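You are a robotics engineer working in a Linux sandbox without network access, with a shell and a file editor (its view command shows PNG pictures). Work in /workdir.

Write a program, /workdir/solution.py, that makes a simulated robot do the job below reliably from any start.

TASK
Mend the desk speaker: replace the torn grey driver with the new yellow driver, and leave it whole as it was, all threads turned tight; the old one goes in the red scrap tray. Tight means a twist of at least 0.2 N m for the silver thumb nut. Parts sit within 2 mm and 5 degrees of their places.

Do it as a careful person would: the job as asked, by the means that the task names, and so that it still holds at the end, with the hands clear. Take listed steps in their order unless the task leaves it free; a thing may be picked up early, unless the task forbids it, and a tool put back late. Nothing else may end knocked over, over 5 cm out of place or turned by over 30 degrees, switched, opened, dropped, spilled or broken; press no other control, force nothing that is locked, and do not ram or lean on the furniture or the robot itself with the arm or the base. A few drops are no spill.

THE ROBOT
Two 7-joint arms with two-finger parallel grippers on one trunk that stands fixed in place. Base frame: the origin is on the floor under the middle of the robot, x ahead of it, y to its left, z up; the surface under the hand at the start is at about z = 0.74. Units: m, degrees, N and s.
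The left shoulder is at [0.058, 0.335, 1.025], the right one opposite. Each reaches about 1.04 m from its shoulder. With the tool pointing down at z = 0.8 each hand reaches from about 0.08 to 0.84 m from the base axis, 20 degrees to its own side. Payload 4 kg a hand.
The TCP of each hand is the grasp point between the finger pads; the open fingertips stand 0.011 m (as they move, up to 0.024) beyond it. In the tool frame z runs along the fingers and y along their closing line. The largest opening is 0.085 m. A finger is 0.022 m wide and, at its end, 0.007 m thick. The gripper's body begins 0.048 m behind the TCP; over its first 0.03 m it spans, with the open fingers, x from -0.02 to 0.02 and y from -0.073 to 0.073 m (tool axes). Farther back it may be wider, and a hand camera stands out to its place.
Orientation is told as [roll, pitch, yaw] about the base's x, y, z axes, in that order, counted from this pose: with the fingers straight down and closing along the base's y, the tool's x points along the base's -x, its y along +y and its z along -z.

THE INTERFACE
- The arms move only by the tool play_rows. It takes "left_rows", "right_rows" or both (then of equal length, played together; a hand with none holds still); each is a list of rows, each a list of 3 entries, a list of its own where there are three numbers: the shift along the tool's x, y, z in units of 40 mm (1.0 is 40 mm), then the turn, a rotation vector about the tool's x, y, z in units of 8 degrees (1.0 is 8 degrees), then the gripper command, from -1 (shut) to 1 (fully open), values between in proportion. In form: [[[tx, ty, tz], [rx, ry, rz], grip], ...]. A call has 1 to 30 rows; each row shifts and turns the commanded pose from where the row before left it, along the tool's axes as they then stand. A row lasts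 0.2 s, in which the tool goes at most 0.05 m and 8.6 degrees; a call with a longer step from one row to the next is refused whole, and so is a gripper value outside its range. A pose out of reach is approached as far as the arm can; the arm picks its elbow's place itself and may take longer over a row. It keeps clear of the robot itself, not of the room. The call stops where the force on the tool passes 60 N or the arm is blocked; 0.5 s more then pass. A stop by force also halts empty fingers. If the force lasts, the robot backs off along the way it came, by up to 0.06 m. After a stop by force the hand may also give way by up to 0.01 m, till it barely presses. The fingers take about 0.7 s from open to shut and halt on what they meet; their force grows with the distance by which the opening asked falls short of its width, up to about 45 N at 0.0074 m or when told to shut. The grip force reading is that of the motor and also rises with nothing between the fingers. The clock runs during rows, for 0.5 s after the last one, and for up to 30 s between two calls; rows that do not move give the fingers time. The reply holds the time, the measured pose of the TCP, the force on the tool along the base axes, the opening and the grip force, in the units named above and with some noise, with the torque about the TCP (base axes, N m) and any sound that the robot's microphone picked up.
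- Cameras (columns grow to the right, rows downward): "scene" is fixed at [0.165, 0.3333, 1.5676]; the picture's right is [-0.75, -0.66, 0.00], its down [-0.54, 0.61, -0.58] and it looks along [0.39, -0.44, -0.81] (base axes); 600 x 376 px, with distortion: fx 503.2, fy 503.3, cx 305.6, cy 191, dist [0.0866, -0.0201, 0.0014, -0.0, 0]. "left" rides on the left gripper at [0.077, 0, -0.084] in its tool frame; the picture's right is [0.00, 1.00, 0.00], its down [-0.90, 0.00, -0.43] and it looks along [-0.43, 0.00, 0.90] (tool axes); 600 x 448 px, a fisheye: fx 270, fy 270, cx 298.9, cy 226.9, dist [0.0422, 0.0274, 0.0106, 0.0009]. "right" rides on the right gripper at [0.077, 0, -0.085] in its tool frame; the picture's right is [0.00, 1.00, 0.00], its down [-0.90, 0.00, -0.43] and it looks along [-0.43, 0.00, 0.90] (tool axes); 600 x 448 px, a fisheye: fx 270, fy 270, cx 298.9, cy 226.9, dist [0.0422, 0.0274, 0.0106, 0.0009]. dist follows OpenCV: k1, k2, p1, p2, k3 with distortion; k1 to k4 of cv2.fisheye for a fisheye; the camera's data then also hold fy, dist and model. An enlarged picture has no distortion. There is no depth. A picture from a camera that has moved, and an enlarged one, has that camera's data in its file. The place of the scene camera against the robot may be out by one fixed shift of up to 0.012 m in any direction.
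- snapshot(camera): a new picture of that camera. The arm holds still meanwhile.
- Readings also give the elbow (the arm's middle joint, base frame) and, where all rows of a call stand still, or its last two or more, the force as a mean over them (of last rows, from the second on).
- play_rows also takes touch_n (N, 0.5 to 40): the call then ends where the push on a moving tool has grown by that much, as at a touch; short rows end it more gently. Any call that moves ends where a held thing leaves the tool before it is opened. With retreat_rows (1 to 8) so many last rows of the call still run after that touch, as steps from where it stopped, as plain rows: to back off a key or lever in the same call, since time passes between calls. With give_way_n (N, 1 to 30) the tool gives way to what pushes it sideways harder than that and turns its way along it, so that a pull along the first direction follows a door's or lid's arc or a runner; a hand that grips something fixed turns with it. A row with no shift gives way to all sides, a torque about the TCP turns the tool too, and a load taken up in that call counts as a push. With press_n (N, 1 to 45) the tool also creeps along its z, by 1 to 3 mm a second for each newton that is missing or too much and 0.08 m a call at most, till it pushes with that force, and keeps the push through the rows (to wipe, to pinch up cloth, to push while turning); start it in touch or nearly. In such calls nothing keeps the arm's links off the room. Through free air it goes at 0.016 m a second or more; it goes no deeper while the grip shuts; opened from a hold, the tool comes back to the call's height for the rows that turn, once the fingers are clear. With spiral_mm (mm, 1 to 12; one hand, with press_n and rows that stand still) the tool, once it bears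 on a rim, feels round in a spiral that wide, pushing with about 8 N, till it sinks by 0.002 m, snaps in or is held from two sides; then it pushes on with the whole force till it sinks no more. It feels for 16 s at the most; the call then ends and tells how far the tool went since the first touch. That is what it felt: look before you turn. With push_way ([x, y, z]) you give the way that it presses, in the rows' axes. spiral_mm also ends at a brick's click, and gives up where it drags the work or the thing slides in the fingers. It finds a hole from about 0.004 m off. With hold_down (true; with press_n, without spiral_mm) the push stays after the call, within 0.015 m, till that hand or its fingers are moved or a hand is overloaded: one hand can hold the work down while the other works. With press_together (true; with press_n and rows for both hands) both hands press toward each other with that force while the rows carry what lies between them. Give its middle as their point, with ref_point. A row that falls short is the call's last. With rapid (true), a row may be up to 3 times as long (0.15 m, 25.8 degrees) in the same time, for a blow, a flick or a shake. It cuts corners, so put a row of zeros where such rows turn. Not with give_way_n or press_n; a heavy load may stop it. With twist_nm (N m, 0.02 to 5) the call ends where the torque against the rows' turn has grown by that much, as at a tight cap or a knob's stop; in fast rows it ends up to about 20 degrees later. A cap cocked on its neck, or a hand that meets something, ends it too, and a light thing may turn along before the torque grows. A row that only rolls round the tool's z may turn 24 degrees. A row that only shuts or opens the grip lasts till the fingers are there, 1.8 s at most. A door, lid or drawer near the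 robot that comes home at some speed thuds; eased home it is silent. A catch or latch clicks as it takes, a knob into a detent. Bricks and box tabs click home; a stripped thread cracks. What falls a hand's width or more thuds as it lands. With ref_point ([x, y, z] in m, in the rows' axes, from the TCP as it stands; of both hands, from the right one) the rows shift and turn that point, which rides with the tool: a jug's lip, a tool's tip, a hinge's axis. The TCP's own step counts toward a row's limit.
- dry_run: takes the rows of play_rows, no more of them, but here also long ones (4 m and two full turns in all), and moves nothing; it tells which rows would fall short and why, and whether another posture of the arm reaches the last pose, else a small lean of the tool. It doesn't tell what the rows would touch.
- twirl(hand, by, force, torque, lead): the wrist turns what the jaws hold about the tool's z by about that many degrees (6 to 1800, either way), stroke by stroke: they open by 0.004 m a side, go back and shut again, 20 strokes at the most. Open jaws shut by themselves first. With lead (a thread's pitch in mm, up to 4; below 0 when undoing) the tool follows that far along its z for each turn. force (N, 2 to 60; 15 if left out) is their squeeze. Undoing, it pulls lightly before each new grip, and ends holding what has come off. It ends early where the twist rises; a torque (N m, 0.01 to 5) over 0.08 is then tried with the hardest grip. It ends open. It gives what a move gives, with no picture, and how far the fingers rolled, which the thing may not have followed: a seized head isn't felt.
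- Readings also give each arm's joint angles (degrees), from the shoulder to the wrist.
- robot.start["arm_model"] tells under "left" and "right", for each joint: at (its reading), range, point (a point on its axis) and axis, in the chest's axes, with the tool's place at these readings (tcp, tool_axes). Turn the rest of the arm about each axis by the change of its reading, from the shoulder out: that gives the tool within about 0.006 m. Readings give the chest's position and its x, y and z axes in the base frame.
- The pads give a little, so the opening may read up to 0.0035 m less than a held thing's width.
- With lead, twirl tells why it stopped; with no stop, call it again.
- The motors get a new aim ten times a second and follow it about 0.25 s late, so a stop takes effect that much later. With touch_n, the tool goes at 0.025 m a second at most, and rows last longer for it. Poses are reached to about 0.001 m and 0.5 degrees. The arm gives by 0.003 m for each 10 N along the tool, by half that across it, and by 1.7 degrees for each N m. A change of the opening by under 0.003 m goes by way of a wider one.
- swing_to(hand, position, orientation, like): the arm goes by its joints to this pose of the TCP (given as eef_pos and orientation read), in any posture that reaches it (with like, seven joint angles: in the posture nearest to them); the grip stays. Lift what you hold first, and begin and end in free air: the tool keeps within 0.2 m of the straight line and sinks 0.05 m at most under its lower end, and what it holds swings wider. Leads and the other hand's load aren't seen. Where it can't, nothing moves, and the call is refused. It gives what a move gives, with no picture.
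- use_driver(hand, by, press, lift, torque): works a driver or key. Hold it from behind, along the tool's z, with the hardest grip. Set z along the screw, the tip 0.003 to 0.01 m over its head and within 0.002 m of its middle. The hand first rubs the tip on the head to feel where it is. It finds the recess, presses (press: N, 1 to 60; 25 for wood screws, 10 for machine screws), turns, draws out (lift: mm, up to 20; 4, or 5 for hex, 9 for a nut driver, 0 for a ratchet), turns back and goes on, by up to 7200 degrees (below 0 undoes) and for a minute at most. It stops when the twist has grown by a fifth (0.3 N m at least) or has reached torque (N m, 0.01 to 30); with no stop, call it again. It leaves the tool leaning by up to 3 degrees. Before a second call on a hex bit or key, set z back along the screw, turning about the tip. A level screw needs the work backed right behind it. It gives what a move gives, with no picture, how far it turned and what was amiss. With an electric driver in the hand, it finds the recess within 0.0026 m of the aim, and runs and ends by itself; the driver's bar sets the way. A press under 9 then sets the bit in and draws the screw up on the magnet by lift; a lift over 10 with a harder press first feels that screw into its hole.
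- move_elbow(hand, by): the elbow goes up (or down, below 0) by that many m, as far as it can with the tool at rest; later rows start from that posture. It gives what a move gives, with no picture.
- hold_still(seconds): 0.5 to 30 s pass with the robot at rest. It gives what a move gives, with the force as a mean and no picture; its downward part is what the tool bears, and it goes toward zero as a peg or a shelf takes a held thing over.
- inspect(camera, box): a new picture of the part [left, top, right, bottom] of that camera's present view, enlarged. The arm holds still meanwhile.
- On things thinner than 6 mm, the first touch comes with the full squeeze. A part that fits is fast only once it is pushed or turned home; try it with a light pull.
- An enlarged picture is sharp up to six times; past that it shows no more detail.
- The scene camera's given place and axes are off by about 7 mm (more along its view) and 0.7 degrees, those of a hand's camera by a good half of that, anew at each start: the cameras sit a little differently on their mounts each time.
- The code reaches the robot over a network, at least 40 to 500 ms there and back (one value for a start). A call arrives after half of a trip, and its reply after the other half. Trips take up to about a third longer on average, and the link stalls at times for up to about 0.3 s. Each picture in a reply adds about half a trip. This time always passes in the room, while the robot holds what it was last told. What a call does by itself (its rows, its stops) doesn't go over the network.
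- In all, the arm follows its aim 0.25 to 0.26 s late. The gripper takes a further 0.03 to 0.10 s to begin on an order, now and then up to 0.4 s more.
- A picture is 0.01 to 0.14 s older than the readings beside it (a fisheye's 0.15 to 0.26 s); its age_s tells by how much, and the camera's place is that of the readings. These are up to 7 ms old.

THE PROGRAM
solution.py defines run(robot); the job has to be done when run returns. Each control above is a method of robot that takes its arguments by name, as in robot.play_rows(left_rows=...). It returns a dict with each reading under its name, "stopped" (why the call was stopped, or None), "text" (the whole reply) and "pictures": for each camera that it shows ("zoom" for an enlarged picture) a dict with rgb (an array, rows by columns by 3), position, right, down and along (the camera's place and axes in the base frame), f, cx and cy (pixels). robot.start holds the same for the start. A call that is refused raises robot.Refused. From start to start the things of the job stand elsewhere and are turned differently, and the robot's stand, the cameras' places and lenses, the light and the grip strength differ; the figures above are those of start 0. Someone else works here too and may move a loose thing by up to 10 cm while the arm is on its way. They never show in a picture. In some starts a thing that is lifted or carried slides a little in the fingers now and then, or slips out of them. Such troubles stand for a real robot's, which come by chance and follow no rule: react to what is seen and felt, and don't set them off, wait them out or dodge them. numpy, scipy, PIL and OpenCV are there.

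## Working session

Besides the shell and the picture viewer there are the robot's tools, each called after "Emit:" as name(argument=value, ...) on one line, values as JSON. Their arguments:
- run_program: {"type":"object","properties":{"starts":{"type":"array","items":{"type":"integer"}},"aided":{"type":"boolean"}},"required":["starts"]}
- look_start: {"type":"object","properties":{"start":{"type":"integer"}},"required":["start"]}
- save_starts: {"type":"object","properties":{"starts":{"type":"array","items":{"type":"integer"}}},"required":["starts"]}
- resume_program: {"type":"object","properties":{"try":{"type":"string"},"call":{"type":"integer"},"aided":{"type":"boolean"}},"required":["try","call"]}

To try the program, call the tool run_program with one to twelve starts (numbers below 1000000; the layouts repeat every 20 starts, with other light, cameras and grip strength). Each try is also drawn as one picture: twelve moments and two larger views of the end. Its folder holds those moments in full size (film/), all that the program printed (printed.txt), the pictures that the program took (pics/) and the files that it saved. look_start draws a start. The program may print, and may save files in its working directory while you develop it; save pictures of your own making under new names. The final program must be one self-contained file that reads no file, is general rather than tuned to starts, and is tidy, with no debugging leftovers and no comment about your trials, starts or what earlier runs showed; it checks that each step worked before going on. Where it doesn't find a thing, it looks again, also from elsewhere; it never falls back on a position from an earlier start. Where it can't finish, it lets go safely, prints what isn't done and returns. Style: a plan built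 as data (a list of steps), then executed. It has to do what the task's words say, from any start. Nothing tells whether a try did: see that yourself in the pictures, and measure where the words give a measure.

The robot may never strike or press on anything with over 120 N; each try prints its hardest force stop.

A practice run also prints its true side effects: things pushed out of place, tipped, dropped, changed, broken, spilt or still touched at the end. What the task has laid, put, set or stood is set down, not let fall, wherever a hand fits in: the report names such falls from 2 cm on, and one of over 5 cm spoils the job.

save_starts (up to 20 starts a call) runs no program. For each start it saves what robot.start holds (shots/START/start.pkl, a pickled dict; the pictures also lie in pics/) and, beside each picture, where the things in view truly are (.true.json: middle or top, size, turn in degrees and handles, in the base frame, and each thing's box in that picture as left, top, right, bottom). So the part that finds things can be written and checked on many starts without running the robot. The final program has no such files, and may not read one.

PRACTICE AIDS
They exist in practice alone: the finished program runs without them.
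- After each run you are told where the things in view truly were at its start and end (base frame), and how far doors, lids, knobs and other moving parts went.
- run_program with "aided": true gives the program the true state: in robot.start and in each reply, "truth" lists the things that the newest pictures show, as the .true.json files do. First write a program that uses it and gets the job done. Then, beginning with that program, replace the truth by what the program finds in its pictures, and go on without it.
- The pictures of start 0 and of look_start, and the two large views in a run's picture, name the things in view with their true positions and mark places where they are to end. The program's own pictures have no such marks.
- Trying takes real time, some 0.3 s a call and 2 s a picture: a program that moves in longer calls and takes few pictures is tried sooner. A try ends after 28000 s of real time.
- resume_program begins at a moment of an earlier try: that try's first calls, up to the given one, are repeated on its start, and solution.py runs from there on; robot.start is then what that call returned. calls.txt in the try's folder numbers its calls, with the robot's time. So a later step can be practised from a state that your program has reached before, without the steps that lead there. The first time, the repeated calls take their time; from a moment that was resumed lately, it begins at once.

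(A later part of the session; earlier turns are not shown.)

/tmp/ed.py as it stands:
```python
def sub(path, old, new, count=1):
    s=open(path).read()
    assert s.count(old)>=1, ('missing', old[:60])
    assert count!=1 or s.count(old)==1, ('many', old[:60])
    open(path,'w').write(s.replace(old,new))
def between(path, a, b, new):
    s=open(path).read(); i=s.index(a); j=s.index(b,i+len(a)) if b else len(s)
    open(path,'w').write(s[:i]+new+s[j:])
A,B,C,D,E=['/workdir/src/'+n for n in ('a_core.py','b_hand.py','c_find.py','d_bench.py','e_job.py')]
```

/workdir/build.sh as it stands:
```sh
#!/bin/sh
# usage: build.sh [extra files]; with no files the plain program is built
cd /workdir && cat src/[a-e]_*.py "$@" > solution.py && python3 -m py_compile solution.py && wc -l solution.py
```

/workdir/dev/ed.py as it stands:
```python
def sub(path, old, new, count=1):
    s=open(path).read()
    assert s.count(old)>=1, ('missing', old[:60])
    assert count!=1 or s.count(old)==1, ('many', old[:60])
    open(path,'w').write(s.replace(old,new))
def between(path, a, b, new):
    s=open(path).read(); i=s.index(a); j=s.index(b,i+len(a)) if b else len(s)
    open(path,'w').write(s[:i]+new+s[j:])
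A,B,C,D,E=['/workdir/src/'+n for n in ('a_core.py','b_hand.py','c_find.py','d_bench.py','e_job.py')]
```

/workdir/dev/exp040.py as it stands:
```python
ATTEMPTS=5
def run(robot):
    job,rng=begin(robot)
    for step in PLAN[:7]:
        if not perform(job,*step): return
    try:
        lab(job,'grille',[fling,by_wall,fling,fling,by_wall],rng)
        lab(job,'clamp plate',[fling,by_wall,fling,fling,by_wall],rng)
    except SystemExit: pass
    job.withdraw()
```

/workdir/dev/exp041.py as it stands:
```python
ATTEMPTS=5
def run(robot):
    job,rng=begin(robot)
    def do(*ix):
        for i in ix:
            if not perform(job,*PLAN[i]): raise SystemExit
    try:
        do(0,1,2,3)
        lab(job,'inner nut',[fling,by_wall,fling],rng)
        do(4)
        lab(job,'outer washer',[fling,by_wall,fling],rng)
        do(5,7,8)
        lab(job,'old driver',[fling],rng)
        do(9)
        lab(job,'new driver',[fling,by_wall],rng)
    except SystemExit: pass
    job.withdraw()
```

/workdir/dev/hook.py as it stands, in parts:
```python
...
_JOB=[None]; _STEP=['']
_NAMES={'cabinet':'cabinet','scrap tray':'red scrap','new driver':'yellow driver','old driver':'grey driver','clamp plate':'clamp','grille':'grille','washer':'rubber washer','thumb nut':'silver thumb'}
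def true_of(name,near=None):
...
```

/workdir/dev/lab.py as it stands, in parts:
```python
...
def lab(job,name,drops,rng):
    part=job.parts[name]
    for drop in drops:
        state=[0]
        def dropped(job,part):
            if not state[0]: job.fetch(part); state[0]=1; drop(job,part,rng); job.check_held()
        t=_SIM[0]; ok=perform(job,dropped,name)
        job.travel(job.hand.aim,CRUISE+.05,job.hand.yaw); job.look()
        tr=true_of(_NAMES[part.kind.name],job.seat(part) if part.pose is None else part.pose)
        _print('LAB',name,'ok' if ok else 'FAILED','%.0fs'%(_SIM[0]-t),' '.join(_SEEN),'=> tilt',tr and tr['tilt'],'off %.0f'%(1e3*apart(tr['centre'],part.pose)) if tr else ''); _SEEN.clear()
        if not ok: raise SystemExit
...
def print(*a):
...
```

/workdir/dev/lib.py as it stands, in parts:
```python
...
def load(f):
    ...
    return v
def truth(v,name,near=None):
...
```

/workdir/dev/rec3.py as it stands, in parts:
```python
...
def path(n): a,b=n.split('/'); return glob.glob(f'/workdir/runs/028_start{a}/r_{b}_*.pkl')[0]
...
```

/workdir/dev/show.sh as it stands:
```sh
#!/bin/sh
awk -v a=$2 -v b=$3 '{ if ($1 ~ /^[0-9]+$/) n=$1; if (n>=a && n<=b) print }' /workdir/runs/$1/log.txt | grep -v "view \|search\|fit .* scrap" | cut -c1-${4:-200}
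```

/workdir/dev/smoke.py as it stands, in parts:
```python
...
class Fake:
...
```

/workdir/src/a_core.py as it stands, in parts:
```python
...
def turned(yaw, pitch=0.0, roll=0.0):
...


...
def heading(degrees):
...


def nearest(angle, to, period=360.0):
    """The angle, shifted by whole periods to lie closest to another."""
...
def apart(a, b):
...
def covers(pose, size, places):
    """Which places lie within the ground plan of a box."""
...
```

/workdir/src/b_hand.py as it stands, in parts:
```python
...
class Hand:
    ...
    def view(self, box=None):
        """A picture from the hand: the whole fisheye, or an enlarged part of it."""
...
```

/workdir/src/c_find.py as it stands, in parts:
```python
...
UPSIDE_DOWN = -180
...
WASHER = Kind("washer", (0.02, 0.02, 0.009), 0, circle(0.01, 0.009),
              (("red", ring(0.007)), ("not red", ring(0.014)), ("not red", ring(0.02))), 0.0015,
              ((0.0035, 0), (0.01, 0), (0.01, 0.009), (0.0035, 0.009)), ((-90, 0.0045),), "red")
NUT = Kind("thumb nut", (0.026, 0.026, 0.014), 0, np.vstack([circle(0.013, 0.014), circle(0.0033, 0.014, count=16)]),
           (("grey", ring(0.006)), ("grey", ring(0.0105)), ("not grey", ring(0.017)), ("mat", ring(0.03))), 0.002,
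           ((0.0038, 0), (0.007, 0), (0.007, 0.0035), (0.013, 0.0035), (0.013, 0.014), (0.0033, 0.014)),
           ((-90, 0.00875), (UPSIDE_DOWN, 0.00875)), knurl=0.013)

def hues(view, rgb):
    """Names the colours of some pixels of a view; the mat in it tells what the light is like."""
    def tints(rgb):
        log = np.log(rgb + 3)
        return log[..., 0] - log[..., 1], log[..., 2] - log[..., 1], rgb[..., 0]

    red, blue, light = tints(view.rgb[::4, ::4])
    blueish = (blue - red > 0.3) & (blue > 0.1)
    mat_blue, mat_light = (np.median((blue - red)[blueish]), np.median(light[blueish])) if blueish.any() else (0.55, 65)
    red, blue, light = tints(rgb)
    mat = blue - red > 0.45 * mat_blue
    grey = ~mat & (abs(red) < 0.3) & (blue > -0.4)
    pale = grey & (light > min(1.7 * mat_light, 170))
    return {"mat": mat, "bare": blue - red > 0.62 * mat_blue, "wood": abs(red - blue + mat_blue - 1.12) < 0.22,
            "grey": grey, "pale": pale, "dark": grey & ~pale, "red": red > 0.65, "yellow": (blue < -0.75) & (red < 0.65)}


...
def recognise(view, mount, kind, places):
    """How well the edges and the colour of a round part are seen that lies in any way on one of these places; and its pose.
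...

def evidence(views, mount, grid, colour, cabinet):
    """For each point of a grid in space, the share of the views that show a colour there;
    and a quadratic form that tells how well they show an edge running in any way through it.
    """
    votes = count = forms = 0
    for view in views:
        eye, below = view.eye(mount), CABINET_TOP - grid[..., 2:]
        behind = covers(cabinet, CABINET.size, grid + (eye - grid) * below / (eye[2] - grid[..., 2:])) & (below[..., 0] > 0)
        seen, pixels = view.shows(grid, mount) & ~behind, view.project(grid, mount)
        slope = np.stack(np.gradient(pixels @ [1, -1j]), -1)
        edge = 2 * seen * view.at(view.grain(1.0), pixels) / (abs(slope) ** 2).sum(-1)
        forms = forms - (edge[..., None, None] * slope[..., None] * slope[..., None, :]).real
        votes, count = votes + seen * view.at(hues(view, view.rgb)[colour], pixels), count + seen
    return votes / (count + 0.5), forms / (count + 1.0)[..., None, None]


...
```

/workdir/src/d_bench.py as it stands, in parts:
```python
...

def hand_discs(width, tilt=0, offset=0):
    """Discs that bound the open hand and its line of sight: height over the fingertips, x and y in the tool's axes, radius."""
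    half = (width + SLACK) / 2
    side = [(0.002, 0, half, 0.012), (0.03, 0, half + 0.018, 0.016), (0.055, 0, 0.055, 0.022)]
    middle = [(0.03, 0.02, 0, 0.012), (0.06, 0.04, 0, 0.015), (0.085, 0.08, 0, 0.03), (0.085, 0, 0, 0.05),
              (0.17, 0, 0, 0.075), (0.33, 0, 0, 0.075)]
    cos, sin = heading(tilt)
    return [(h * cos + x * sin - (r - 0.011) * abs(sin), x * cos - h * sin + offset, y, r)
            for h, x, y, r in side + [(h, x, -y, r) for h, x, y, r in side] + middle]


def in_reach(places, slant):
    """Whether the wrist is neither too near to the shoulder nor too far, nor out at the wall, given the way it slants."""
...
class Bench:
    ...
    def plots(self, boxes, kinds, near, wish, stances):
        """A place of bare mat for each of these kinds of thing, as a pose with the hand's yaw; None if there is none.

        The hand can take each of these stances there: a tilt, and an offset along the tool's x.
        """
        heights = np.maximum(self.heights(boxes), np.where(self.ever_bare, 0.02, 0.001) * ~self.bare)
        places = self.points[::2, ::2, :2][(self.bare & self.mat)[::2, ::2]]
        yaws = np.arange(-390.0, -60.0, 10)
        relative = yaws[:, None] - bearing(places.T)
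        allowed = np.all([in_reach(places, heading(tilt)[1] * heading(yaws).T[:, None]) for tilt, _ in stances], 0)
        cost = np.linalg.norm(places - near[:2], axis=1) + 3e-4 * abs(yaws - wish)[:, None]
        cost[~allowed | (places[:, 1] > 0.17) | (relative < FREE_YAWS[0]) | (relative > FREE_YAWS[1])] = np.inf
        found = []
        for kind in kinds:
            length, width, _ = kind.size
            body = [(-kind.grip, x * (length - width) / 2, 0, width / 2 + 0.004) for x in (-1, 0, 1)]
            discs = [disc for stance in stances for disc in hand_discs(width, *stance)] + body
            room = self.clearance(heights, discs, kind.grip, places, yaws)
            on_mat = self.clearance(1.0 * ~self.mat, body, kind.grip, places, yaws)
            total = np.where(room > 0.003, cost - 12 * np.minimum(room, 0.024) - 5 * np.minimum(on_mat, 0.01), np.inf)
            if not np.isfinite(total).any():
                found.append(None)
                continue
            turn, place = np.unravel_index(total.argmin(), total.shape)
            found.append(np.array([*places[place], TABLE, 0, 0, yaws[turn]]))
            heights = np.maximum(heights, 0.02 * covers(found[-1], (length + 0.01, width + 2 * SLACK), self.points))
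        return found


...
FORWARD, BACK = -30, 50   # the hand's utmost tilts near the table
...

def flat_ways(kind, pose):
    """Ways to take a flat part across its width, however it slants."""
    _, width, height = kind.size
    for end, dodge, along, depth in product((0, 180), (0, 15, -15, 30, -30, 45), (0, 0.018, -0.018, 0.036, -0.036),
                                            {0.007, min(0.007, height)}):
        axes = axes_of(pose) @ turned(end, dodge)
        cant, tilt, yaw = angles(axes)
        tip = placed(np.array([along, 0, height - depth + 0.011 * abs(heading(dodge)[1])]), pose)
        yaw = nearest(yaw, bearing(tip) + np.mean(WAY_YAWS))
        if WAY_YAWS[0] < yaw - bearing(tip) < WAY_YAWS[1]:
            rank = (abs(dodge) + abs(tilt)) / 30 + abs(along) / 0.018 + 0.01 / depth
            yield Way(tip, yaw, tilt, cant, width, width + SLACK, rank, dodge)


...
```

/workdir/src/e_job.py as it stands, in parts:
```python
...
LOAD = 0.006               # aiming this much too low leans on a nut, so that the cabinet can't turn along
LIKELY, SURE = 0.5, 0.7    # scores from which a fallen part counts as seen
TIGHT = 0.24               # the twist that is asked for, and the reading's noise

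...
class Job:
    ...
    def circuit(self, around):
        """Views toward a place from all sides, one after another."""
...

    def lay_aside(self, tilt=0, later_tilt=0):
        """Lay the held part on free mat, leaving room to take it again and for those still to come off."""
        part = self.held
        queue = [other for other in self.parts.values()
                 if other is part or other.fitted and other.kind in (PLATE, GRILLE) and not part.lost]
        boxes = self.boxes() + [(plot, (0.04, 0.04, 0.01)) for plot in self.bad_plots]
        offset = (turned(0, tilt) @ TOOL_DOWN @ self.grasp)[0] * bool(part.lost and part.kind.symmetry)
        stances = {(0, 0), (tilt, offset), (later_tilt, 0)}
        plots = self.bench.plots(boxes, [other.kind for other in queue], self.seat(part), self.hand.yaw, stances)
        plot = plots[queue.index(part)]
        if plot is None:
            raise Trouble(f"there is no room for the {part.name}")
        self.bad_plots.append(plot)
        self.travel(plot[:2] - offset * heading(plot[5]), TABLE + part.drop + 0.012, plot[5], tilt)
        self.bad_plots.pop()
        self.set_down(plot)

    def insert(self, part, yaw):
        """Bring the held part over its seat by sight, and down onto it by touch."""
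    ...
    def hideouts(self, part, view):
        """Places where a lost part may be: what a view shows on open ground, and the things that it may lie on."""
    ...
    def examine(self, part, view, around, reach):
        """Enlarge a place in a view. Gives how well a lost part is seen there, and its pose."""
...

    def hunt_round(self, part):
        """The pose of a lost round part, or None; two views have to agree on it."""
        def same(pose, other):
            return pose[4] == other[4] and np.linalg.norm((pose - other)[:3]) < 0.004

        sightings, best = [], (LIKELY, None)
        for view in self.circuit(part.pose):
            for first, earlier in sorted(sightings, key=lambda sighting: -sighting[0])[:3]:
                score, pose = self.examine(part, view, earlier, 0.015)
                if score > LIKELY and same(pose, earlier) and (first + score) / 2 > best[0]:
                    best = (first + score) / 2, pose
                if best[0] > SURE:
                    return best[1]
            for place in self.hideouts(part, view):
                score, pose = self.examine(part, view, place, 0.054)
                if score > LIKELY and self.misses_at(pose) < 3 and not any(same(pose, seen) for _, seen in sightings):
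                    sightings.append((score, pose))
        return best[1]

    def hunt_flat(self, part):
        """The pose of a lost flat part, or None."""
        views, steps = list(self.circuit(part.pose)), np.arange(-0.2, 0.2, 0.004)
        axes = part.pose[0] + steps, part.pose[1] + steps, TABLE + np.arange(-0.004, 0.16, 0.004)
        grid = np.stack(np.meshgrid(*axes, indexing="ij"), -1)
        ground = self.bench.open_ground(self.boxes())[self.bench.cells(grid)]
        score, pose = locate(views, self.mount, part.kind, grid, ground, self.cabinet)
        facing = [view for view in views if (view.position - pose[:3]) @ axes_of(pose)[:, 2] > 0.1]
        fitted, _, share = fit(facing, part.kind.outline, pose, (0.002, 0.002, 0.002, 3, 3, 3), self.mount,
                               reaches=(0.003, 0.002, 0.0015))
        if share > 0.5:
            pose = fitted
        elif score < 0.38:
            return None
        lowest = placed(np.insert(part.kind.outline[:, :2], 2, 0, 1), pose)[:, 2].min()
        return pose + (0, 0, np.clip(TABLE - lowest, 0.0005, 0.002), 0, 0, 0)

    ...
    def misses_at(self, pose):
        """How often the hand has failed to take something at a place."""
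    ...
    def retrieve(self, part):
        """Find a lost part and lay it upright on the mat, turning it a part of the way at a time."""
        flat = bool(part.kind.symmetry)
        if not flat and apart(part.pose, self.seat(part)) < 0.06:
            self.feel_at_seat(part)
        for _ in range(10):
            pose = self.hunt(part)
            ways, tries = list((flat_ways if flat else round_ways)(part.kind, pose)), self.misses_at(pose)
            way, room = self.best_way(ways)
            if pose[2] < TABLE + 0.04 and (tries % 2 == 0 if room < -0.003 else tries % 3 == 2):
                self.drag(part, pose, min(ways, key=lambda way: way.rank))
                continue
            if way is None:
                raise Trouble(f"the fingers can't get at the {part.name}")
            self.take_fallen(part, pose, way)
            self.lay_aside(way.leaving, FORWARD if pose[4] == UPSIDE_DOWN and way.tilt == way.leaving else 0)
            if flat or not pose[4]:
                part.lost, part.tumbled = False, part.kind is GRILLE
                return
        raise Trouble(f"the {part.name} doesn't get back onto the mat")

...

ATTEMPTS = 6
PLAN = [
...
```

```bash
cd /workdir && sh dev/show.sh 042_start13 665 930 190 | grep -v "strays\|circuit\|RECOG\|fit " | cut -c1-185 | awk '/travel/ && / 0\.9[5-9]| 1\.0/ {next} {print}' | grep -n "" | sed -n '1,22p;45,120p'
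```

```text
1:665 lift       1063.2 [ 0.329  -0.0401  0.7657] y-273 e [ 0.4 -0.   0.3] [-0.1 -0.1 -0. ] F [-0.7, -1.0, 0.3] T 0.02 g 0.0184 42.5 j7 -124.1 el -0.1168  
2:666 travel     1066.3 [ 0.4942 -0.1697  0.8965] y-309 e [ 0.4  0.5 -0.8] [-0.1 -0.   0.1] F [0.4, -0.2, 0.2] T -0.01 g 0.0184 43.0 j7 -133.9 el -0.1954  
3:667 fling      1068.1 [ 0.4942 -0.1698  0.8965] y-309 e [ 0.3  0.2 -0.6] [-0.1 -0.   0.1] F [0.1, -0.2, 0.4] T 0.0 g 0.0404 0.1 j7 -133.9 el -0.196  
4:      > heard: thud
5:668 fling      1070.3 [ 0.4943 -0.1698  0.8965] y-309 e [ 0.3  0.2 -0.4] [-0.1 -0.   0.1] F [-0.4, -0.2, -0.6] T -0.01 g 0.0002 28.7 j7 -133.9 el -0.196  
6:## dropped outer washer: the outer washer has left the fingers
7:669 free_hand  1071.5 [ 0.4942 -0.1698  0.8965] y-309 e [-0.1  0.   0. ] [0. 0. 0.] F [0.5, -0.9, 0.8] T -0.01 g 0.0125 0.0 j7 -133.9 el -0.196  
8:      FOUND [  0.5883  -0.3215   0.75     0.     -90.      48.    ] ([0.59, -0.323, 0.749], 90) calls 10
9:      WAY Way(tip=array([ 0.5883, -0.3215,  0.746 ]), yaw=np.float64(-312.0), tilt=0, cant=0, width=np.float64(0.02), opening=np.float64(0.033), rank=0, leaving=50) 0.001909090909090922
10:682 travel     1089.6 [ 0.5872 -0.3211  0.8959] y-312 e [-1.1  0.4 -0.1] [0.1 0.1 0.1] F [-0.3, -0.8, -0.2] T -0.03 g 0.0328 0.1 j7 -96.5 el -0.1499  
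11:683 come_at    1090.9 [ 0.5877 -0.3202  0.896 ] y-312 e [-0.3  1.2  0. ] [0.1 0.1 0.1] F [0.2, 0.1, -0.2] T 0.01 g 0.0328 0.0 j7 -96.7 el -0.1497  
12:684 come_at    1097.0 [ 0.5903 -0.3211  0.7799] y-312 e [ 2.   0.4 10.6] [0.2 0.2 0. ] F [-1.6, 0.0, 0.5] T -0.01 g 0.0322 0.1 j7 -91.3 el -0.1404 STOP  the force on the tool changed by
13:## outer washer: the fingers met something over the outer washer
14:685 free_hand  1098.2 [ 0.5899 -0.3211  0.78  ] y-312 e [-0.4  0.   0.1] [-0.1  0.1 -0. ] F [-2.0, 0.3, 0.5] T 0.0 g 0.0456 0.0 j7 -91.3 el -0.1386  
15:      FOUND [  0.5913  -0.323    0.75     0.     -90.      42.    ] ([0.59, -0.323, 0.749], 90) calls 24
16:      WAY Way(tip=array([ 0.5898, -0.3213,  0.7452]), yaw=np.float64(-228.0), tilt=24, cant=0, width=np.float64(0.02), opening=np.float64(0.043000000000000003), rank=10, leaving=24) -0.
17:712 travel     1128.8 [ 0.575  -0.3023  0.9194] y-228 e [ 2.6 -0.3 -1. ] [ 0.   0.  -0.2] F [0.1, 0.5, 0.8] T 0.05 g 0.0427 0.0 j7 -28.7 el -0.2116  
18:713 come_at    1130.8 [ 0.5733 -0.3022  0.9201] y-228 e [ 0.1 -0.1 -0. ] [ 0.3 -0.1  0.2] F [-0.5, -0.2, 0.5] T 0.02 g 0.0427 0.1 j7 -42.5 el -0.136  
19:715 come_at    1139.2 [ 0.5808 -0.3118  0.7714] y-228 e [-2.7  2.5  4.9] [ 0.2 -0.1  0.2] F [-2.3, 0.0, 1.2] T 0.01 g 0.0427 0.1 j7 -38.9 el -0.1234 STOP  the force on the tool changed 
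20:716 lift       1140.5 [ 0.5813 -0.3126  0.7715] y-228 e [ 0.5 -0.8  0.1] [ 0.1 -0.1  0.1] F [-0.5, -0.1, -0.7] T -0.02 g 0.0092 42.5 j7 -38.7 el -0.1246  
21:717 travel     1147.0 [0.4011 0.0304 0.7765] y-200 e [ 1.1  0.4 -0.8] [0.  0.1 0.1] F [0.7, -0.2, 0.8] T -0.06 g 0.0092 42.3 j7 -65.6 el -0.0047  
22:718 set_down   1148.6 [0.4017 0.0305 0.7705] y-200 e [ 1.4  0.4 21.2] [-0.1  0.1  0.1] F [-0.3, 0.1, 0.6] T 0.0 g 0.0092 42.8 j7 -65.6 el -0.0022 STOP  the force on the tool changed by 
45:758 lower_over 1220.0 [0.3996 0.0294 0.7789] y-288 e [-0.6 -0.5  0.1] [-0.2  0.1 -0.1] F [-0.2, 0.5, -0.8] T -0.01 g 0.0323 0.0 j7 -111.1 el 0.0151  
46:759 lower_over 1221.4 [0.4    0.0296 0.7654] y-288 e [-0.2 -0.3  0.1] [-0.2  0.1 -0.1] F [0.8, 0.2, 0.0] T 0.03 g 0.0323 0.0 j7 -109.9 el 0.0186  
47:760 lift       1222.7 [0.4005 0.0303 0.7649] y-288 e [ 0.3  0.5 -0.5] [-0.1  0.  -0.1] F [0.1, -1.0, 0.1] T 0.02 g 0.0202 42.9 j7 -110.0 el 0.0208  
48:761 travel     1225.5 [ 0.4741 -0.0799  0.8953] y-300 e [ 1.8  0.5 -2. ] [0.1 0.  0.2] F [-0.2, 0.0, -0.4] T 0.01 g 0.0202 42.6 j7 -111.9 el -0.0461  
49:762 fling      1227.9 [ 0.3299 -0.0299  0.8957] y-254 e [17.6 -7.  -1. ] [ 0.2  0.1 -5.5] F [-0.4, 0.4, -0.4] T 0.0 g 0.04 0.1 j7 -86.1 el -0.0915 STOP the arm fell short 
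50:      > heard: thud
51:763 fling      1230.4 [ 0.3304 -0.0299  0.8957] y-254 e [0.5 0.  0. ] [ 0.1  0.  -0.1] F [-0.1, 0.6, -0.5] T 0.0 g 0.0 33.9 j7 -86.1 el -0.0921  
52:## dropped outer washer: the outer washer has left the fingers
53:764 free_hand  1231.6 [ 0.3304 -0.0299  0.8957] y-254 e [0. 0. 0.] [-0.  0. -0.] F [0.1, 0.1, -0.2] T 0.03 g 0.0132 0.0 j7 -86.1 el -0.0921  
54:      FOUND [  0.5302   0.0489   0.754    0.     -90.     270.    ] ([0.4, -0.076, 0.749], 90) calls 58
55:      WAY Way(tip=array([0.5271, 0.0489, 0.7493]), yaw=np.float64(-180.0), tilt=12, cant=0, width=np.float64(0.02), opening=np.float64(0.043000000000000003), rank=8, leaving=12) 0.00989
56:825 travel     1291.1 [0.5124 0.0482 0.909 ] y-180 e [-1.4 -0.7  0.5] [-0.1  0.2  0. ] F [0.6, 0.0, -0.2] T 0.01 g 0.0428 0.2 j7 -24.8 el -0.0831  
57:826 come_at    1292.6 [0.5137 0.0486 0.9088] y-180 e [ 0.3 -0.1  0.2] [-0.1  0.1 -0.1] F [-0.3, 0.5, 0.4] T -0.02 g 0.0428 0.2 j7 -27.3 el -0.073  
58:827 come_at    1299.2 [0.5229 0.0496 0.7725] y-180 e [0.7 0.7 0.4] [-0.1  0.1 -0.1] F [-0.5, -0.8, -0.3] T -0.01 g 0.0428 0.0 j7 -24.7 el -0.0352  
59:828 lift       1300.6 [0.5228 0.0496 0.7729] y-180 e [0.4 0.5 0.7] [-0.1  0.1 -0.1] F [-0.4, -0.1, 0.1] T -0.02 g 0.0028 37.9 j7 -24.7 el -0.0401  
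60:## outer washer: the fingers haven't closed on the outer washer
61:829 free_hand  1301.7 [0.5228 0.0496 0.773 ] y-180 e [0.  0.  0.1] [0. 0. 0.] F [-0.1, 0.8, 0.1] T 0.01 g 0.0157 0.0 j7 -24.7 el -0.0401  
62:      FOUND [  0.5692   0.1374   0.754    0.     -90.      12.    ] ([0.4, -0.076, 0.749], 90) calls 21
63:      WAY Way(tip=array([0.5692, 0.1374, 0.75  ]), yaw=np.float64(-258.0), tilt=0, cant=0, width=np.float64(0.02), opening=np.float64(0.043000000000000003), rank=7, leaving=0) 0.0063520
64:853 travel     1330.3 [0.5687 0.1388 0.8945] y-258 e [-0.5  1.4 -1.5] [-0.  -0.1 -0. ] F [0.0, 0.3, -0.2] T 0.01 g 0.0428 0.1 j7 -108.3 el -0.0234  
65:854 come_at    1331.7 [0.5688 0.1388 0.895 ] y-258 e [-0.2  1.  -0.5] [-0.1 -0.   0. ] F [0.9, -0.4, -0.5] T -0.03 g 0.0428 0.0 j7 -109.0 el -0.0277  
66:855 come_at    1337.8 [0.5691 0.136  0.7741] y-258 e [-0.1 -1.4  0.8] [-0.1 -0.   0.1] F [-0.5, 0.3, 0.6] T 0.01 g 0.0428 0.1 j7 -103.6 el -0.0012  
67:856 lift       1339.3 [0.5695 0.136  0.7736] y-258 e [ 0.4 -1.   0. ] [-0.2 -0.   0.1] F [0.2, -0.3, 0.3] T -0.02 g 0.0032 38.1 j7 -103.7 el -0.0017  
68:## outer washer: the fingers haven't closed on the outer washer
69:857 free_hand  1340.5 [0.5695 0.136  0.7737] y-258 e [0.  0.  0.1] [-0.  0.  0.] F [0.0, -0.6, 0.0] T 0.01 g 0.0161 0.1 j7 -103.7 el -0.0017  
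70:      FOUND [  0.5158   0.036    0.75     0.     -90.     282.    ] ([0.4, -0.076, 0.749], 90) calls 11
71:      WAY Way(tip=array([0.5128, 0.0354, 0.7453]), yaw=np.float64(-168.0), tilt=12, cant=0, width=np.float64(0.02), opening=np.float64(0.043000000000000003), rank=8, leaving=12) 0.00527
72:871 travel     1363.2 [0.4997 0.0312 0.9078] y-168 e [-0.1 -1.4 -0.7] [-0.1 -0.1 -0. ] F [-1.2, 0.3, -0.7] T 0.0 g 0.0433 0.0 j7 -39.9 el -0.2032  
73:872 come_at    1364.7 [0.5002 0.032  0.908 ] y-168 e [ 0.4 -0.2 -0.3] [-0.   0.1 -0. ] F [0.8, 0.3, 0.3] T -0.01 g 0.0433 0.1 j7 -47.7 el -0.2113  
74:873 come_at    1371.5 [0.5077 0.035  0.7678] y-168 e [-0.3  0.6 -0.3] [-0.   0.2 -0. ] F [0.0, -0.1, 0.9] T -0.01 g 0.0433 0.0 j7 -54.9 el -0.1602  
75:874 lift       1373.1 [0.5078 0.0352 0.7697] y-168 e [-0.1  0.6  1.7] [-0.  0. -0.] F [0.2, 0.0, 4.3] T 0.01 g 0.0027 37.9 j7 -54.8 el -0.1621  
76:## outer washer: the fingers haven't closed on the outer washer
77:875 free_hand  1374.7 [0.5074 0.035  0.7699] y-168 e [-0.4 -0.2  0.2] [0. 0. 0.] F [-0.3, 0.0, -0.1] T -0.02 g 0.0159 0.1 j7 -54.8 el -0.1621  
78:      FOUND [  0.5794   0.0868   0.75     0.     -90.      12.    ] ([0.4, -0.076, 0.749], 90) calls 44
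79:      WAY Way(tip=array([0.5772, 0.0863, 0.7452]), yaw=np.float64(-168.0), tilt=24, cant=0, width=np.float64(0.02), opening=np.float64(0.033), rank=5, leaving=24) -0.001963089452106429
80:922 travel     1422.9 [0.552  0.0814 0.9204] y-168 e [ 0.2  0.5 -0. ] [ 0.1 -0.1  0.1] F [0.2, 0.0, 0.3] T 0.01 g 0.0328 0.1 j7 -14.3 el -0.0627  
81:923 come_at    1424.9 [0.5518 0.0807 0.9205] y-168 e [-0.  -0.4  0.1] [-0.   0.1 -0.1] F [0.2, -0.4, 0.4] T 0.01 g 0.0328 0.1 j7 -15.3 el -0.0618  
82:925 come_at    1433.4 [0.5676 0.0836 0.7696] y-168 e [-0.3 -0.7  3.1] [-0.   0.1 -0. ] F [0.6, 1.0, 2.6] T 0.01 g 0.0328 0.1 j7 -10.9 el -0.0207 STOP  the force on the tool changed by a
83:926 lift       1435.1 [0.5662 0.0831 0.7702] y-168 e [-1.4 -0.5  0.6] [ 0.  -0.2 -0.1] F [-0.5, -1.4, 4.8] T 0.01 g 0.0002 32.8 j7 -11.0 el -0.0205  
84:## outer washer: the fingers haven't closed on the outer washer
85:927 travel     1436.4 [0.5679 0.0844 0.7901] y-168 e [   0.3    0.8 -131.9] [  5.3 -23.9  -0.1] F [1.0, 1.4, 2.8] T -0.04 g 0.0002 34.4 j7 -11.6 el -0.0271 STOP  the held thing left the
```

```bash
cd /workdir && sh dev/show.sh 042_start13 764 872 190 | grep "strays\|RECOG\|FOUND" | cut -c1-150 | grep -v "washer 0.[0-3][0-9]  [0-9]" | head -80
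```

```text
      strays [[0.403, -0.072]]
      RECOG 770_examine washer 0.75 [  0.3984  -0.0768   0.75     0.     -90.      42.    ] TRUE [0.4, -0.076, 0.749] -49.0 90 0.3s
      RECOG 771_examine washer 0.54 [  0.5377   0.1329   0.754    0.     -90.      60.    ] 0.7s
      RECOG 772_examine washer 0.40 [  0.4131  -0.1686   0.841    0.     -90.      84.    ] TRUE [0.425, -0.164, 0.835] -112.0 0 0.4s
      RECOG 773_examine washer 0.61 [  0.4961  -0.1525   0.75     0.     -90.      96.    ] TRUE [0.425, -0.164, 0.835] -112.0 0 0.2s
      RECOG 776_examine washer 0.34  TRUE [0.4, -0.076, 0.749] -49.0 90 0.1s
      RECOG 778_examine washer 0.52 [  0.5437   0.1314   0.754    0.     -90.     246.    ] 0.1s
      strays []
      RECOG 780_examine washer 0.58 [  0.5437   0.1314   0.754    0.     -90.     246.    ] 0.8s
      RECOG 781_examine washer 0.29  TRUE [0.425, -0.164, 0.835] -112.0 0 0.3s
      RECOG 785_examine washer 0.00  TRUE [0.4, -0.076, 0.749] -49.0 90 0.1s
      RECOG 787_examine washer 0.46 [  0.5557   0.1434   0.754    0.     -90.      54.    ] 0.2s
      strays []
      RECOG 789_examine washer 0.60 [  0.5647   0.1329   0.754    0.     -90.     354.    ] 0.6s
      RECOG 790_examine washer 0.17  TRUE [0.425, -0.164, 0.835] -112.0 0 0.3s
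      RECOG 794_examine washer 0.31  TRUE [0.4, -0.076, 0.749] -49.0 90 0.1s
      RECOG 796_examine washer 0.71 [  0.5662   0.1179   0.754    0.     -90.       0.    ] 0.2s
      strays []
      RECOG 798_examine washer 0.84 [  0.5662   0.1179   0.754    0.     -90.       0.    ] 0.8s
      RECOG 799_examine washer 0.39  TRUE [0.425, -0.164, 0.835] -112.0 0 0.3s
      RECOG 800_examine washer 0.41 [  0.4256  -0.1525   0.841    0.     -90.     144.    ] 0.3s
      RECOG 803_examine washer 0.53 [  0.5647   0.1239   0.754    0.     -90.       0.    ] 0.1s
      RECOG 804_examine washer 0.65 [  0.3984  -0.0738   0.75     0.     -90.     216.    ] TRUE [0.4, -0.076, 0.749] -49.0 90 0.1s
      strays [[0.397, -0.08], [0.454, 0.153]]
      RECOG 807_examine washer 0.72 [  0.3983  -0.0724   0.75     0.     -90.      30.    ] TRUE [0.4, -0.076, 0.749] -49.0 90 0.3s
      RECOG 808_examine washer 0.81 [  0.4522   0.1174   0.75     0.     -90.       0.    ] 0.4s
      RECOG 809_examine washer 0.85 [  0.5287   0.0489   0.754    0.     -90.     270.    ] 0.7s
      RECOG 814_examine washer 0.55 [  0.5422   0.0474   0.754    0.     -90.     258.    ] 0.1s
      strays [[0.398, -0.079]]
      RECOG 818_examine washer 0.72 [  0.3963  -0.0714   0.75     0.     -90.     216.    ] TRUE [0.4, -0.076, 0.749] -49.0 90 0.2s
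      RECOG 819_examine washer 0.77 [  0.5407   0.0474   0.754    0.     -90.     258.    ] 0.7s
      RECOG 820_examine washer 0.00  TRUE [0.425, -0.164, 0.835] -112.0 0 0.2s
      RECOG 824_examine washer 0.66 [  0.5302   0.0489   0.754    0.     -90.     270.    ] 0.1s
      FOUND [  0.5302   0.0489   0.754    0.     -90.     270.    ] ([0.4, -0.076, 0.749], 90) calls 58
      strays [[0.399, -0.076]]
      RECOG 834_examine washer 0.62 [  0.5422   0.0474   0.754    0.     -90.      96.    ] 0.5s
      RECOG 835_examine washer 0.84 [  0.3994  -0.0761   0.75     0.     -90.      42.    ] TRUE [0.4, -0.076, 0.749] -49.0 90 0.3s
      RECOG 836_examine washer 0.66 [  0.5512   0.1404   0.754    0.     -90.      30.    ] 0.7s
      RECOG 837_examine washer 0.27  TRUE [0.425, -0.164, 0.835] -112.0 0 0.3s
      RECOG 841_examine washer 0.00  TRUE [0.4, -0.076, 0.749] -49.0 90 0.1s
      RECOG 842_examine washer 0.71 [  0.5632   0.1254   0.754    0.     -90.     354.    ] 0.1s
      RECOG 843_examine washer 0.63 [  0.5452   0.0474   0.754    0.     -90.      96.    ] 0.2s
      strays []
      RECOG 844_examine washer 0.78 [  0.5632   0.0984   0.754    0.     -90.     180.    ] 0.5s
      RECOG 845_examine washer 0.78 [  0.5662   0.1389   0.754    0.     -90.       6.    ] 0.8s
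      RECOG 846_examine washer 0.38  TRUE [0.425, -0.164, 0.835] -112.0 0 0.4s
      RECOG 850_examine washer 0.00  TRUE [0.4, -0.076, 0.749] -49.0 90 0.1s
      RECOG 851_examine washer 0.44 [  0.5632   0.1044   0.754    0.     -90.       6.    ] 0.1s
      RECOG 852_examine washer 0.63 [  0.5692   0.1374   0.754    0.     -90.      12.    ] 0.2s
      FOUND [  0.5692   0.1374   0.754    0.     -90.      12.    ] ([0.4, -0.076, 0.749], 90) calls 21
      strays [[0.398, -0.078], [0.49, 0.036], [0.593, 0.08]]
      RECOG 862_examine washer 0.78 [  0.5482   0.1449   0.754    0.     -90.     240.    ] 0.5s
      RECOG 863_examine washer 0.63 [  0.5839   0.0651   0.75     0.     -90.       6.    ] 0.4s
      RECOG 864_examine washer 0.79 [  0.5128   0.0375   0.75     0.     -90.     102.    ] 0.5s
      RECOG 865_examine washer 0.70 [  0.3992  -0.0752   0.75     0.     -90.      42.    ] TRUE [0.4, -0.076, 0.749] -49.0 90 0.2s
      RECOG 866_examine washer 0.79 [  0.5497   0.1434   0.754    0.     -90.      48.    ] 0.8s
      RECOG 870_examine washer 0.82 [  0.5158   0.036    0.75     0.     -90.     282.    ] 0.2s
      FOUND [  0.5158   0.036    0.75     0.     -90.     282.    ] ([0.4, -0.076, 0.749], 90) calls 11
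```

```bash
cd /workdir && sh dev/show.sh 042_start9 1555 1680 190 | grep "strays\|RECOG\|FOUND" | cut -c1-150 | grep -v "driver 0.[0-3][0-9]  [0-9]" | head -50
```

```text
      strays [[0.67, 0.015], [0.692, -0.456]]
      RECOG 1559_examine new driver 0.58 [  0.4767  -0.162    0.7675   0.     -68.6    180.    ] 0.7s
      RECOG 1560_examine new driver 0.47 [  0.72     0.0109   0.7675   0.     -68.6     84.    ] 0.6s
      RECOG 1561_examine new driver 0.49 [  0.7414  -0.448    0.7675   0.     -68.6     12.    ] 0.6s
      RECOG 1563_examine new driver 0.78 [  0.3969  -0.171    0.8375   0.     -68.6     54.    ] 1.4s
      RECOG 1564_examine new driver 0.80 [ 0.3972 -0.172   0.81    0.      0.      0.    ] 1.1s
      RECOG 1565_examine new driver 0.41 [  0.3326  -0.3833   0.7715   0.     -68.6    234.    ] 0.4s
      RECOG 1566_examine new driver 0.57 [  0.2877   0.0551   0.7765   0.     -68.6    276.    ] 0.7s
      RECOG 1569_examine new driver 0.81 [ 0.4092 -0.1825  0.81    0.      0.      0.    ] 0.2s
      RECOG 1570_examine new driver 0.83 [ 0.4104 -0.1815  0.81    0.      0.      0.    ] 0.3s
      strays [[0.49, -0.042], [0.52, -0.006], [0.698, 0.039], [0.732, -0.465]]
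      RECOG 1572_examine new driver 0.42 [  0.5517  -0.1695   0.7675   0.     -68.6      0.    ] 0.6s
      RECOG 1573_examine new driver 0.43 [  0.436   -0.0896   0.7675   0.     -68.6    222.    ] 0.6s
      RECOG 1575_examine new driver 0.49 [  0.6602  -0.0072   0.7675   0.     -68.6    150.    ] 1.2s
      RECOG 1577_examine new driver 0.82 [  0.4089  -0.1815   0.8375   0.     -68.6     90.    ] 1.4s
      RECOG 1578_examine new driver 0.83 [ 0.4092 -0.1825  0.81    0.      0.      0.    ] 1.2s
      RECOG 1579_examine new driver 0.43 [  0.3431  -0.3998   0.7715   0.     -68.6    204.    ] 0.4s
      RECOG 1580_examine new driver 0.52 [  0.3012   0.0536   0.7765   0.     -68.6    270.    ] 0.8s
      RECOG 1583_examine new driver 0.73 [ 0.4227 -0.1795  0.81    0.      0.      0.    ] 0.3s
      RECOG 1584_examine new driver 0.74 [ 0.4224 -0.18    0.81    0.      0.      0.    ] 0.2s
      strays [[0.456, -0.458], [0.683, 0.07], [0.644, -0.457], [0.753, -0.455], [0.76, 0.172]]
      RECOG 1586_examine new driver 0.49 [  0.5712  -0.156    0.7675   0.     -68.6    342.    ] 0.5s
      RECOG 1587_examine new driver 0.49 [  0.6864   0.0502   0.7675   0.     -68.6    120.    ] 1.1s
      RECOG 1588_examine new driver 0.40  0.5s
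      RECOG 1589_examine new driver 0.52 [  0.6932  -0.439    0.7675   0.     -68.6    198.    ] 0.7s
      RECOG 1590_examine new driver 0.44 [  0.4181   0.0679   0.7715   0.     -68.6    312.    ] 0.4s
      RECOG 1591_examine new driver 0.45 [  0.3069  -0.1995   0.7675   0.     -68.6    300.    ] 1.4s
      RECOG 1592_examine new driver 0.73 [ 0.4227 -0.184   0.81    0.      0.      0.    ] 0.9s
      RECOG 1593_examine new driver 0.47 [  0.3281  -0.3893   0.7715   0.     -68.6    192.    ] 0.6s
      strays [[0.167, -0.491], [0.403, -0.458], [0.488, -0.458], [0.501, 0.107], [0.547, 0.081], [0.643, -0.478], [0.706, 0.082]]
      RECOG 1600_examine new driver 0.44 [  0.4647  -0.177    0.8375   0.     -68.6    324.    ] 0.6s
      RECOG 1602_examine new driver 0.42 [  0.4467   0.136    0.7675   0.     -68.6    102.    ] 0.4s
      RECOG 1604_examine new driver 0.63 [  0.6832   0.12     0.7675   0.     -68.6    330.    ] 1.5s
      RECOG 1606_examine new driver 0.59 [  0.6884  -0.4467   0.7675   0.     -68.6     48.    ] 1.4s
      RECOG 1607_examine new driver 0.48 [  0.4166   0.0649   0.7715   0.     -68.6    318.    ] 0.4s
      RECOG 1608_examine new driver 0.54 [  0.4119  -0.228    0.8375   0.     -68.6     60.    ] 0.5s
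      RECOG 1609_examine new driver 0.78 [ 0.4317 -0.1705  0.81    0.      0.      0.    ] 1.1s
      RECOG 1610_examine new driver 0.59 [  0.3686  -0.3893   0.7675   0.     -68.6    192.    ] 0.5s
      RECOG 1611_examine new driver 0.45 [  0.3162   0.0611   0.7765   0.     -68.6    276.    ] 0.9s
      RECOG 1616_examine new driver 0.45 [  0.3822  -0.175    0.8375   0.     -68.6     18.    ] 0.3s
      strays [[0.272, -0.457], [0.311, -0.04], [0.361, -0.02], [0.435, -0.372], [0.484, -0.355], [0.683, -0.526], [0.714, 0.04]]
      RECOG 1617_examine new driver 0.44 [  0.4647  -0.144    0.8375   0.     -68.6     84.    ] 0.5s
      RECOG 1618_examine new driver 0.34  TRUE [0.46, -0.327, 0.758] -82.0 0 0.4s
      RECOG 1620_examine new driver 0.30  TRUE [0.46, -0.327, 0.758] -82.0 0 0.4s
      RECOG 1622_examine new driver 0.65 [  0.7396   0.0683   0.7675   0.     -68.6    300.    ] 1.3s
      RECOG 1624_examine new driver 0.54 [  0.3099  -0.183    0.7675   0.     -68.6     12.    ] 1.4s
      RECOG 1625_examine new driver 0.77 [ 0.4317 -0.157   0.81    0.      0.      0.    ] 1.2s
      RECOG 1626_examine new driver 0.66 [  0.3701  -0.3743   0.7675   0.     -68.6    228.    ] 0.5s
      RECOG 1630_examine new driver 0.40 [  0.4227  -0.1975   0.8375   0.     -68.6     90.    ] 0.2s
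      RECOG 1632_examine new driver 0.40 [  0.3837  -0.181    0.8375   0.     -68.6     36.    ] 0.2s
```

```bash
cd /workdir/dev && cat > t_silver.py <<'EOF'
from lib import *
from multiprocessing import Pool
import dataclasses
_h=hues
def hues(view,rgb):
    d=_h(view,rgb)
    log=np.log(view.rgb[::4,::4]+3); red,blue=log[...,0]-log[...,1],log[...,2]-log[...,1]; b=(blue-red>.3)&(blue>.1)
    ml=np.median(view.rgb[::4,::4,0][b]) if b.any() else 65
    for k in (1.0,1.2): d['s%.1f'%k]=d['grey']&(rgb[...,0]>min(k*ml,110))
    return d
def one(f):
    r=pickle.load(open(f,'rb'))
    if r['kind']!='thumb nut': return
    v=load(f.replace('/r_','/z_')); out=[]
    for c in ('grey','s1.0','s1.2'):
        s,p=recognise(v,v.extra['mount'],dataclasses.replace(NUT,colour=c),r['places'].astype(float))
        t=p is not None and truth(v,'silver thumb',p)
        out.append((s,bool(t) and apart(t['centre'],p)<0.006 and abs(t['centre'][2]-0.847)>0.001))
    return out
fs=[f for f in sorted(glob.glob('/workdir/runs/042_*/r_*.pkl')) if os.path.exists(f.replace('/r_','/z_'))]
print(len(fs),os.cpu_count())
with Pool() as P: res=[r for r in P.map(one,fs[::4]) if r]
a=np.array(res,float)
for i in range(3):
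    s,t=a[:,i,0],a[:,i,1]>0
    print(i,'true',np.histogram(s[t],[0,.35,.45,.5,.55,.6,.7,1.1])[0],'false',np.histogram(s[~t],[-1,.35,.45,.5,.55,.6,.7,1.1])[0])
EOF
OMP_NUM_THREADS=1 timeout 570 python3 t_silver.py
```

```text
2097 2multiprocessing.pool.RemoteTraceback: 
"""
Traceback (most recent call last):
  File "/workdir/dev/t_silver.py", line 16, in one
    s,p=recognise(v,v.extra['mount'],dataclasses.replace(NUT,colour=c),r['places'].astype(float))
        ~~~~~~~~~^^^^^^^^^^^^^^^^^^^^^^^^^^^^^^^^^^^^^^^^^^^^^^^^^^^^^^^^^^^^^^^^^^^^^^^^^^^^^^^^
  File "/workdir/src/c_find.py", line 161, in recognise
    colour = at(colours[kind.colour], faces[::len(faces) // 12 + 1] + lifted[:, None]).mean(1)
                ~~~~~~~^^^^^^^^^^^^^
KeyError: 's1.0'
"""

The above exception was the direct cause of the following exception:

Traceback (most recent call last):
  File "/workdir/dev/t_silver.py", line 22, in <module>
    with Pool() as P: res=[r for r in P.map(one,fs[::4]) if r]
                                      ~~~~~^^^^^^^^^^^^^
KeyError: 's1.0'
```

```bash
cd /workdir/dev && sed -i 's/^def one(f):/import lib; lib.hues=hues\ndef one(f):/' t_silver.py && OMP_NUM_THREADS=1 timeout 570 python3 t_silver.py
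```

```text
2097 2
0 true [ 3 10  4  6 15 34 21] false [144  92  51  28  10   3   1]
1 true [ 3 15  4  8 15 33 20] false [184 104  23   7   4   1   1]
2 true [ 3 11  7 13 11 29 19] false [187 109  20   7   4   1   1]
```

```bash
cd /workdir && python3 - <<'EOF'
import sys; sys.path.insert(0,'dev')
from ed import *
sub(C,'''((-90, 0.00875), (UPSIDE_DOWN, 0.00875)), knurl=0.013)''','''((-90, 0.00875), (UPSIDE_DOWN, 0.00875)), "silver", knurl=0.013)''')
sub(C,'''            "grey": grey, "pale": pale, "dark": grey & ~pale, "red": red > 0.65, "yellow": (blue < -0.75) & (red < 0.65)}''',
'''            "grey": grey, "pale": pale, "dark": grey & ~pale, "silver": grey & (light > min(mat_light, 110)),
            "red": red > 0.65, "yellow": (blue < -0.75) & (red < 0.65)}''')
sub(C,'''def evidence(views,''','''def leads(sightings):
    """Where sightings agree: the sum of their weights and their mean pose, the best first.

    Each sighting is a weight, the side from which it was made and a pose; one counts for each side.
    """
    def same(pose, other):
        askew = abs(nearest(pose[5] - other[5], 0, 180))
        return pose[4] == other[4] and np.linalg.norm((pose - other)[:3]) < 0.006 and askew < 25

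    sightings, found = sorted(sightings, key=lambda sighting: sighting[0]), []
    for _, _, pose in reversed(sightings):
        if not any(same(pose, other) for _, other in found):
            weights, poses = zip(*{side: (weight, other) for weight, side, other in sightings if same(pose, other)}.values())
            found.append((sum(weights), np.array([*np.average(poses, 0, weights)[:3], *pose[3:]])))
    return sorted(found, key=lambda lead: -lead[0])


def evidence(views,''')
between(E,'    def hunt_round(self, part):','    def hunt_flat(self, part):','''    def hunt_round(self, part):
        """The pose of a lost round part, or None. It has to be seen from two sides at least; red on red counts little."""
        sightings, weight, best = [], 0.0, None
        for side, view in enumerate(self.circuit(part.pose)):
            places = [(pose, 0.015) for _, pose in leads(sightings)[:3]] + [(place, 0.054) for place in self.hideouts(part, view)]
            for place, reach in places:
                score, pose = self.examine(part, view, place, reach)
                if score > CHANCE and self.misses_at(pose) < 3:
                    doubt = 2 * CHANCE if part.kind is WASHER and covers(self.tray, (0.18, 0.18), pose) else CHANCE
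                    sightings.append((np.clip(score - doubt, 0.001, SIGHTED), side, pose))
                    weight, best = leads(sightings)[0]
                if weight > 1.8 * SIGHTED:
                    return best
        return best if weight > SIGHTED else None

''')
sub(E,'''LIKELY, SURE = 0.5, 0.7    # scores from which a fallen part counts as seen
''','''CHANCE, SIGHTED = 0.35, 0.38  # the score that anything may get, and the most by which one sighting counts above it
''')
sub(D,'''def hand_discs(width, tilt=0, offset=0):''','''def hand_discs(width, tilt=0, offset=0, twist=0):''')
sub(D,'''    return [(h * cos + x * sin - (r - 0.011) * abs(sin), x * cos - h * sin + offset, y, r)
''','''    return [(h * cos + x * sin - (r - 0.011) * abs(sin), *turned(twist)[:2, :2] @ (x * cos - h * sin + offset, y), r)
''')
sub(D,'''a tilt, and an offset along the tool's x.''','''a tilt, an offset along the tool's x and a twist.''')
sub(D,'''for tilt, _ in stances], 0)''','''for tilt, _, _ in stances], 0)''')
sub(E,'''    def lay_aside(self, tilt=0, later_tilt=0):''','''    def lay_aside(self, tilt=0, later=()):''')
sub(E,'''stances = {(0, 0), (tilt, offset), (later_tilt, 0)}''','''stances = {(0, 0, 0), (tilt, offset, 0), *later}''')
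sub(E,'''            self.lay_aside(way.leaving, FORWARD if pose[4] == UPSIDE_DOWN and way.tilt == way.leaving else 0)
''','''            self.lay_aside(way.leaving, () if flat else next_stances(pose, way))
''')
sub(D,'''def flat_ways(kind, pose):''','''def next_stances(pose, way):
    """The stances in which the hand will come to turn a toppled round part that it has only moved so far."""
    if not pose[4] or way.tilt != way.leaving:
        return []
    if pose[4] == UPSIDE_DOWN:
        return [(FORWARD, 0, 0)]
    twist = nearest(pose[5] - way.yaw, 0, 180)
    return [(0, 0, twist), (0, 0, -twist), (BACK + FORWARD, 0, twist)]


def flat_ways(kind, pose):''')
sub(E,'ATTEMPTS = 6','ATTEMPTS = 10')
EOF
grep -n "LIKELY\|SURE" src/*.py dev/hook.py dev/lab.py; cd dev; timeout 300 python3 smoke.py "outer washer" 2>&1 | tail -3
```

```text
box [206, 53, 341, 205]
the outer washer can't be found
8.06906795501709
```

```bash
cd /workdir && python3 - <<'EOF'
import sys; sys.path.insert(0,'dev')
from ed import *
sub(D,"*turned(twist)[:2, :2] @ (x * cos - h * sin + offset, y), r)","*turned(-twist)[:2, :2] @ (x * cos - h * sin + offset, y), r)")
sub(D,"""        allowed = np.all([in_reach(places, heading(tilt)[1] * heading(yaws).T[:, None]) for tilt, _, _ in stances], 0)""",
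"""        allowed = np.all([in_reach(places, heading(tilt)[1] * heading(yaws + twist).T[:, None]) for tilt, _, twist in stances], 0)""")
sub(D,"""    twist = nearest(pose[5] - way.yaw, 0, 180)
    return [(0, 0, twist), (0, 0, -twist), (BACK + FORWARD, 0, twist)]
""","""    return [(0, 0, pose[5] - way.yaw), (BACK + FORWARD, 0, pose[5] - way.yaw + 180)]
""")
EOF
sed -i 's/^        job.travel(job.hand.aim,CRUISE+.05,job.hand.yaw); job.look()/        job.hand.opening=max(job.hand.opening,.02); job.travel(job.hand.aim,CRUISE+.05,job.hand.yaw); job.look()/' dev/lab.py
sed -i 's/ATTEMPTS=5/ATTEMPTS=6/' dev/exp041.py dev/exp040.py; ./build.sh dev/hook.py dev/lab.py dev/exp041.py
```

```text
1855 solution.py
```

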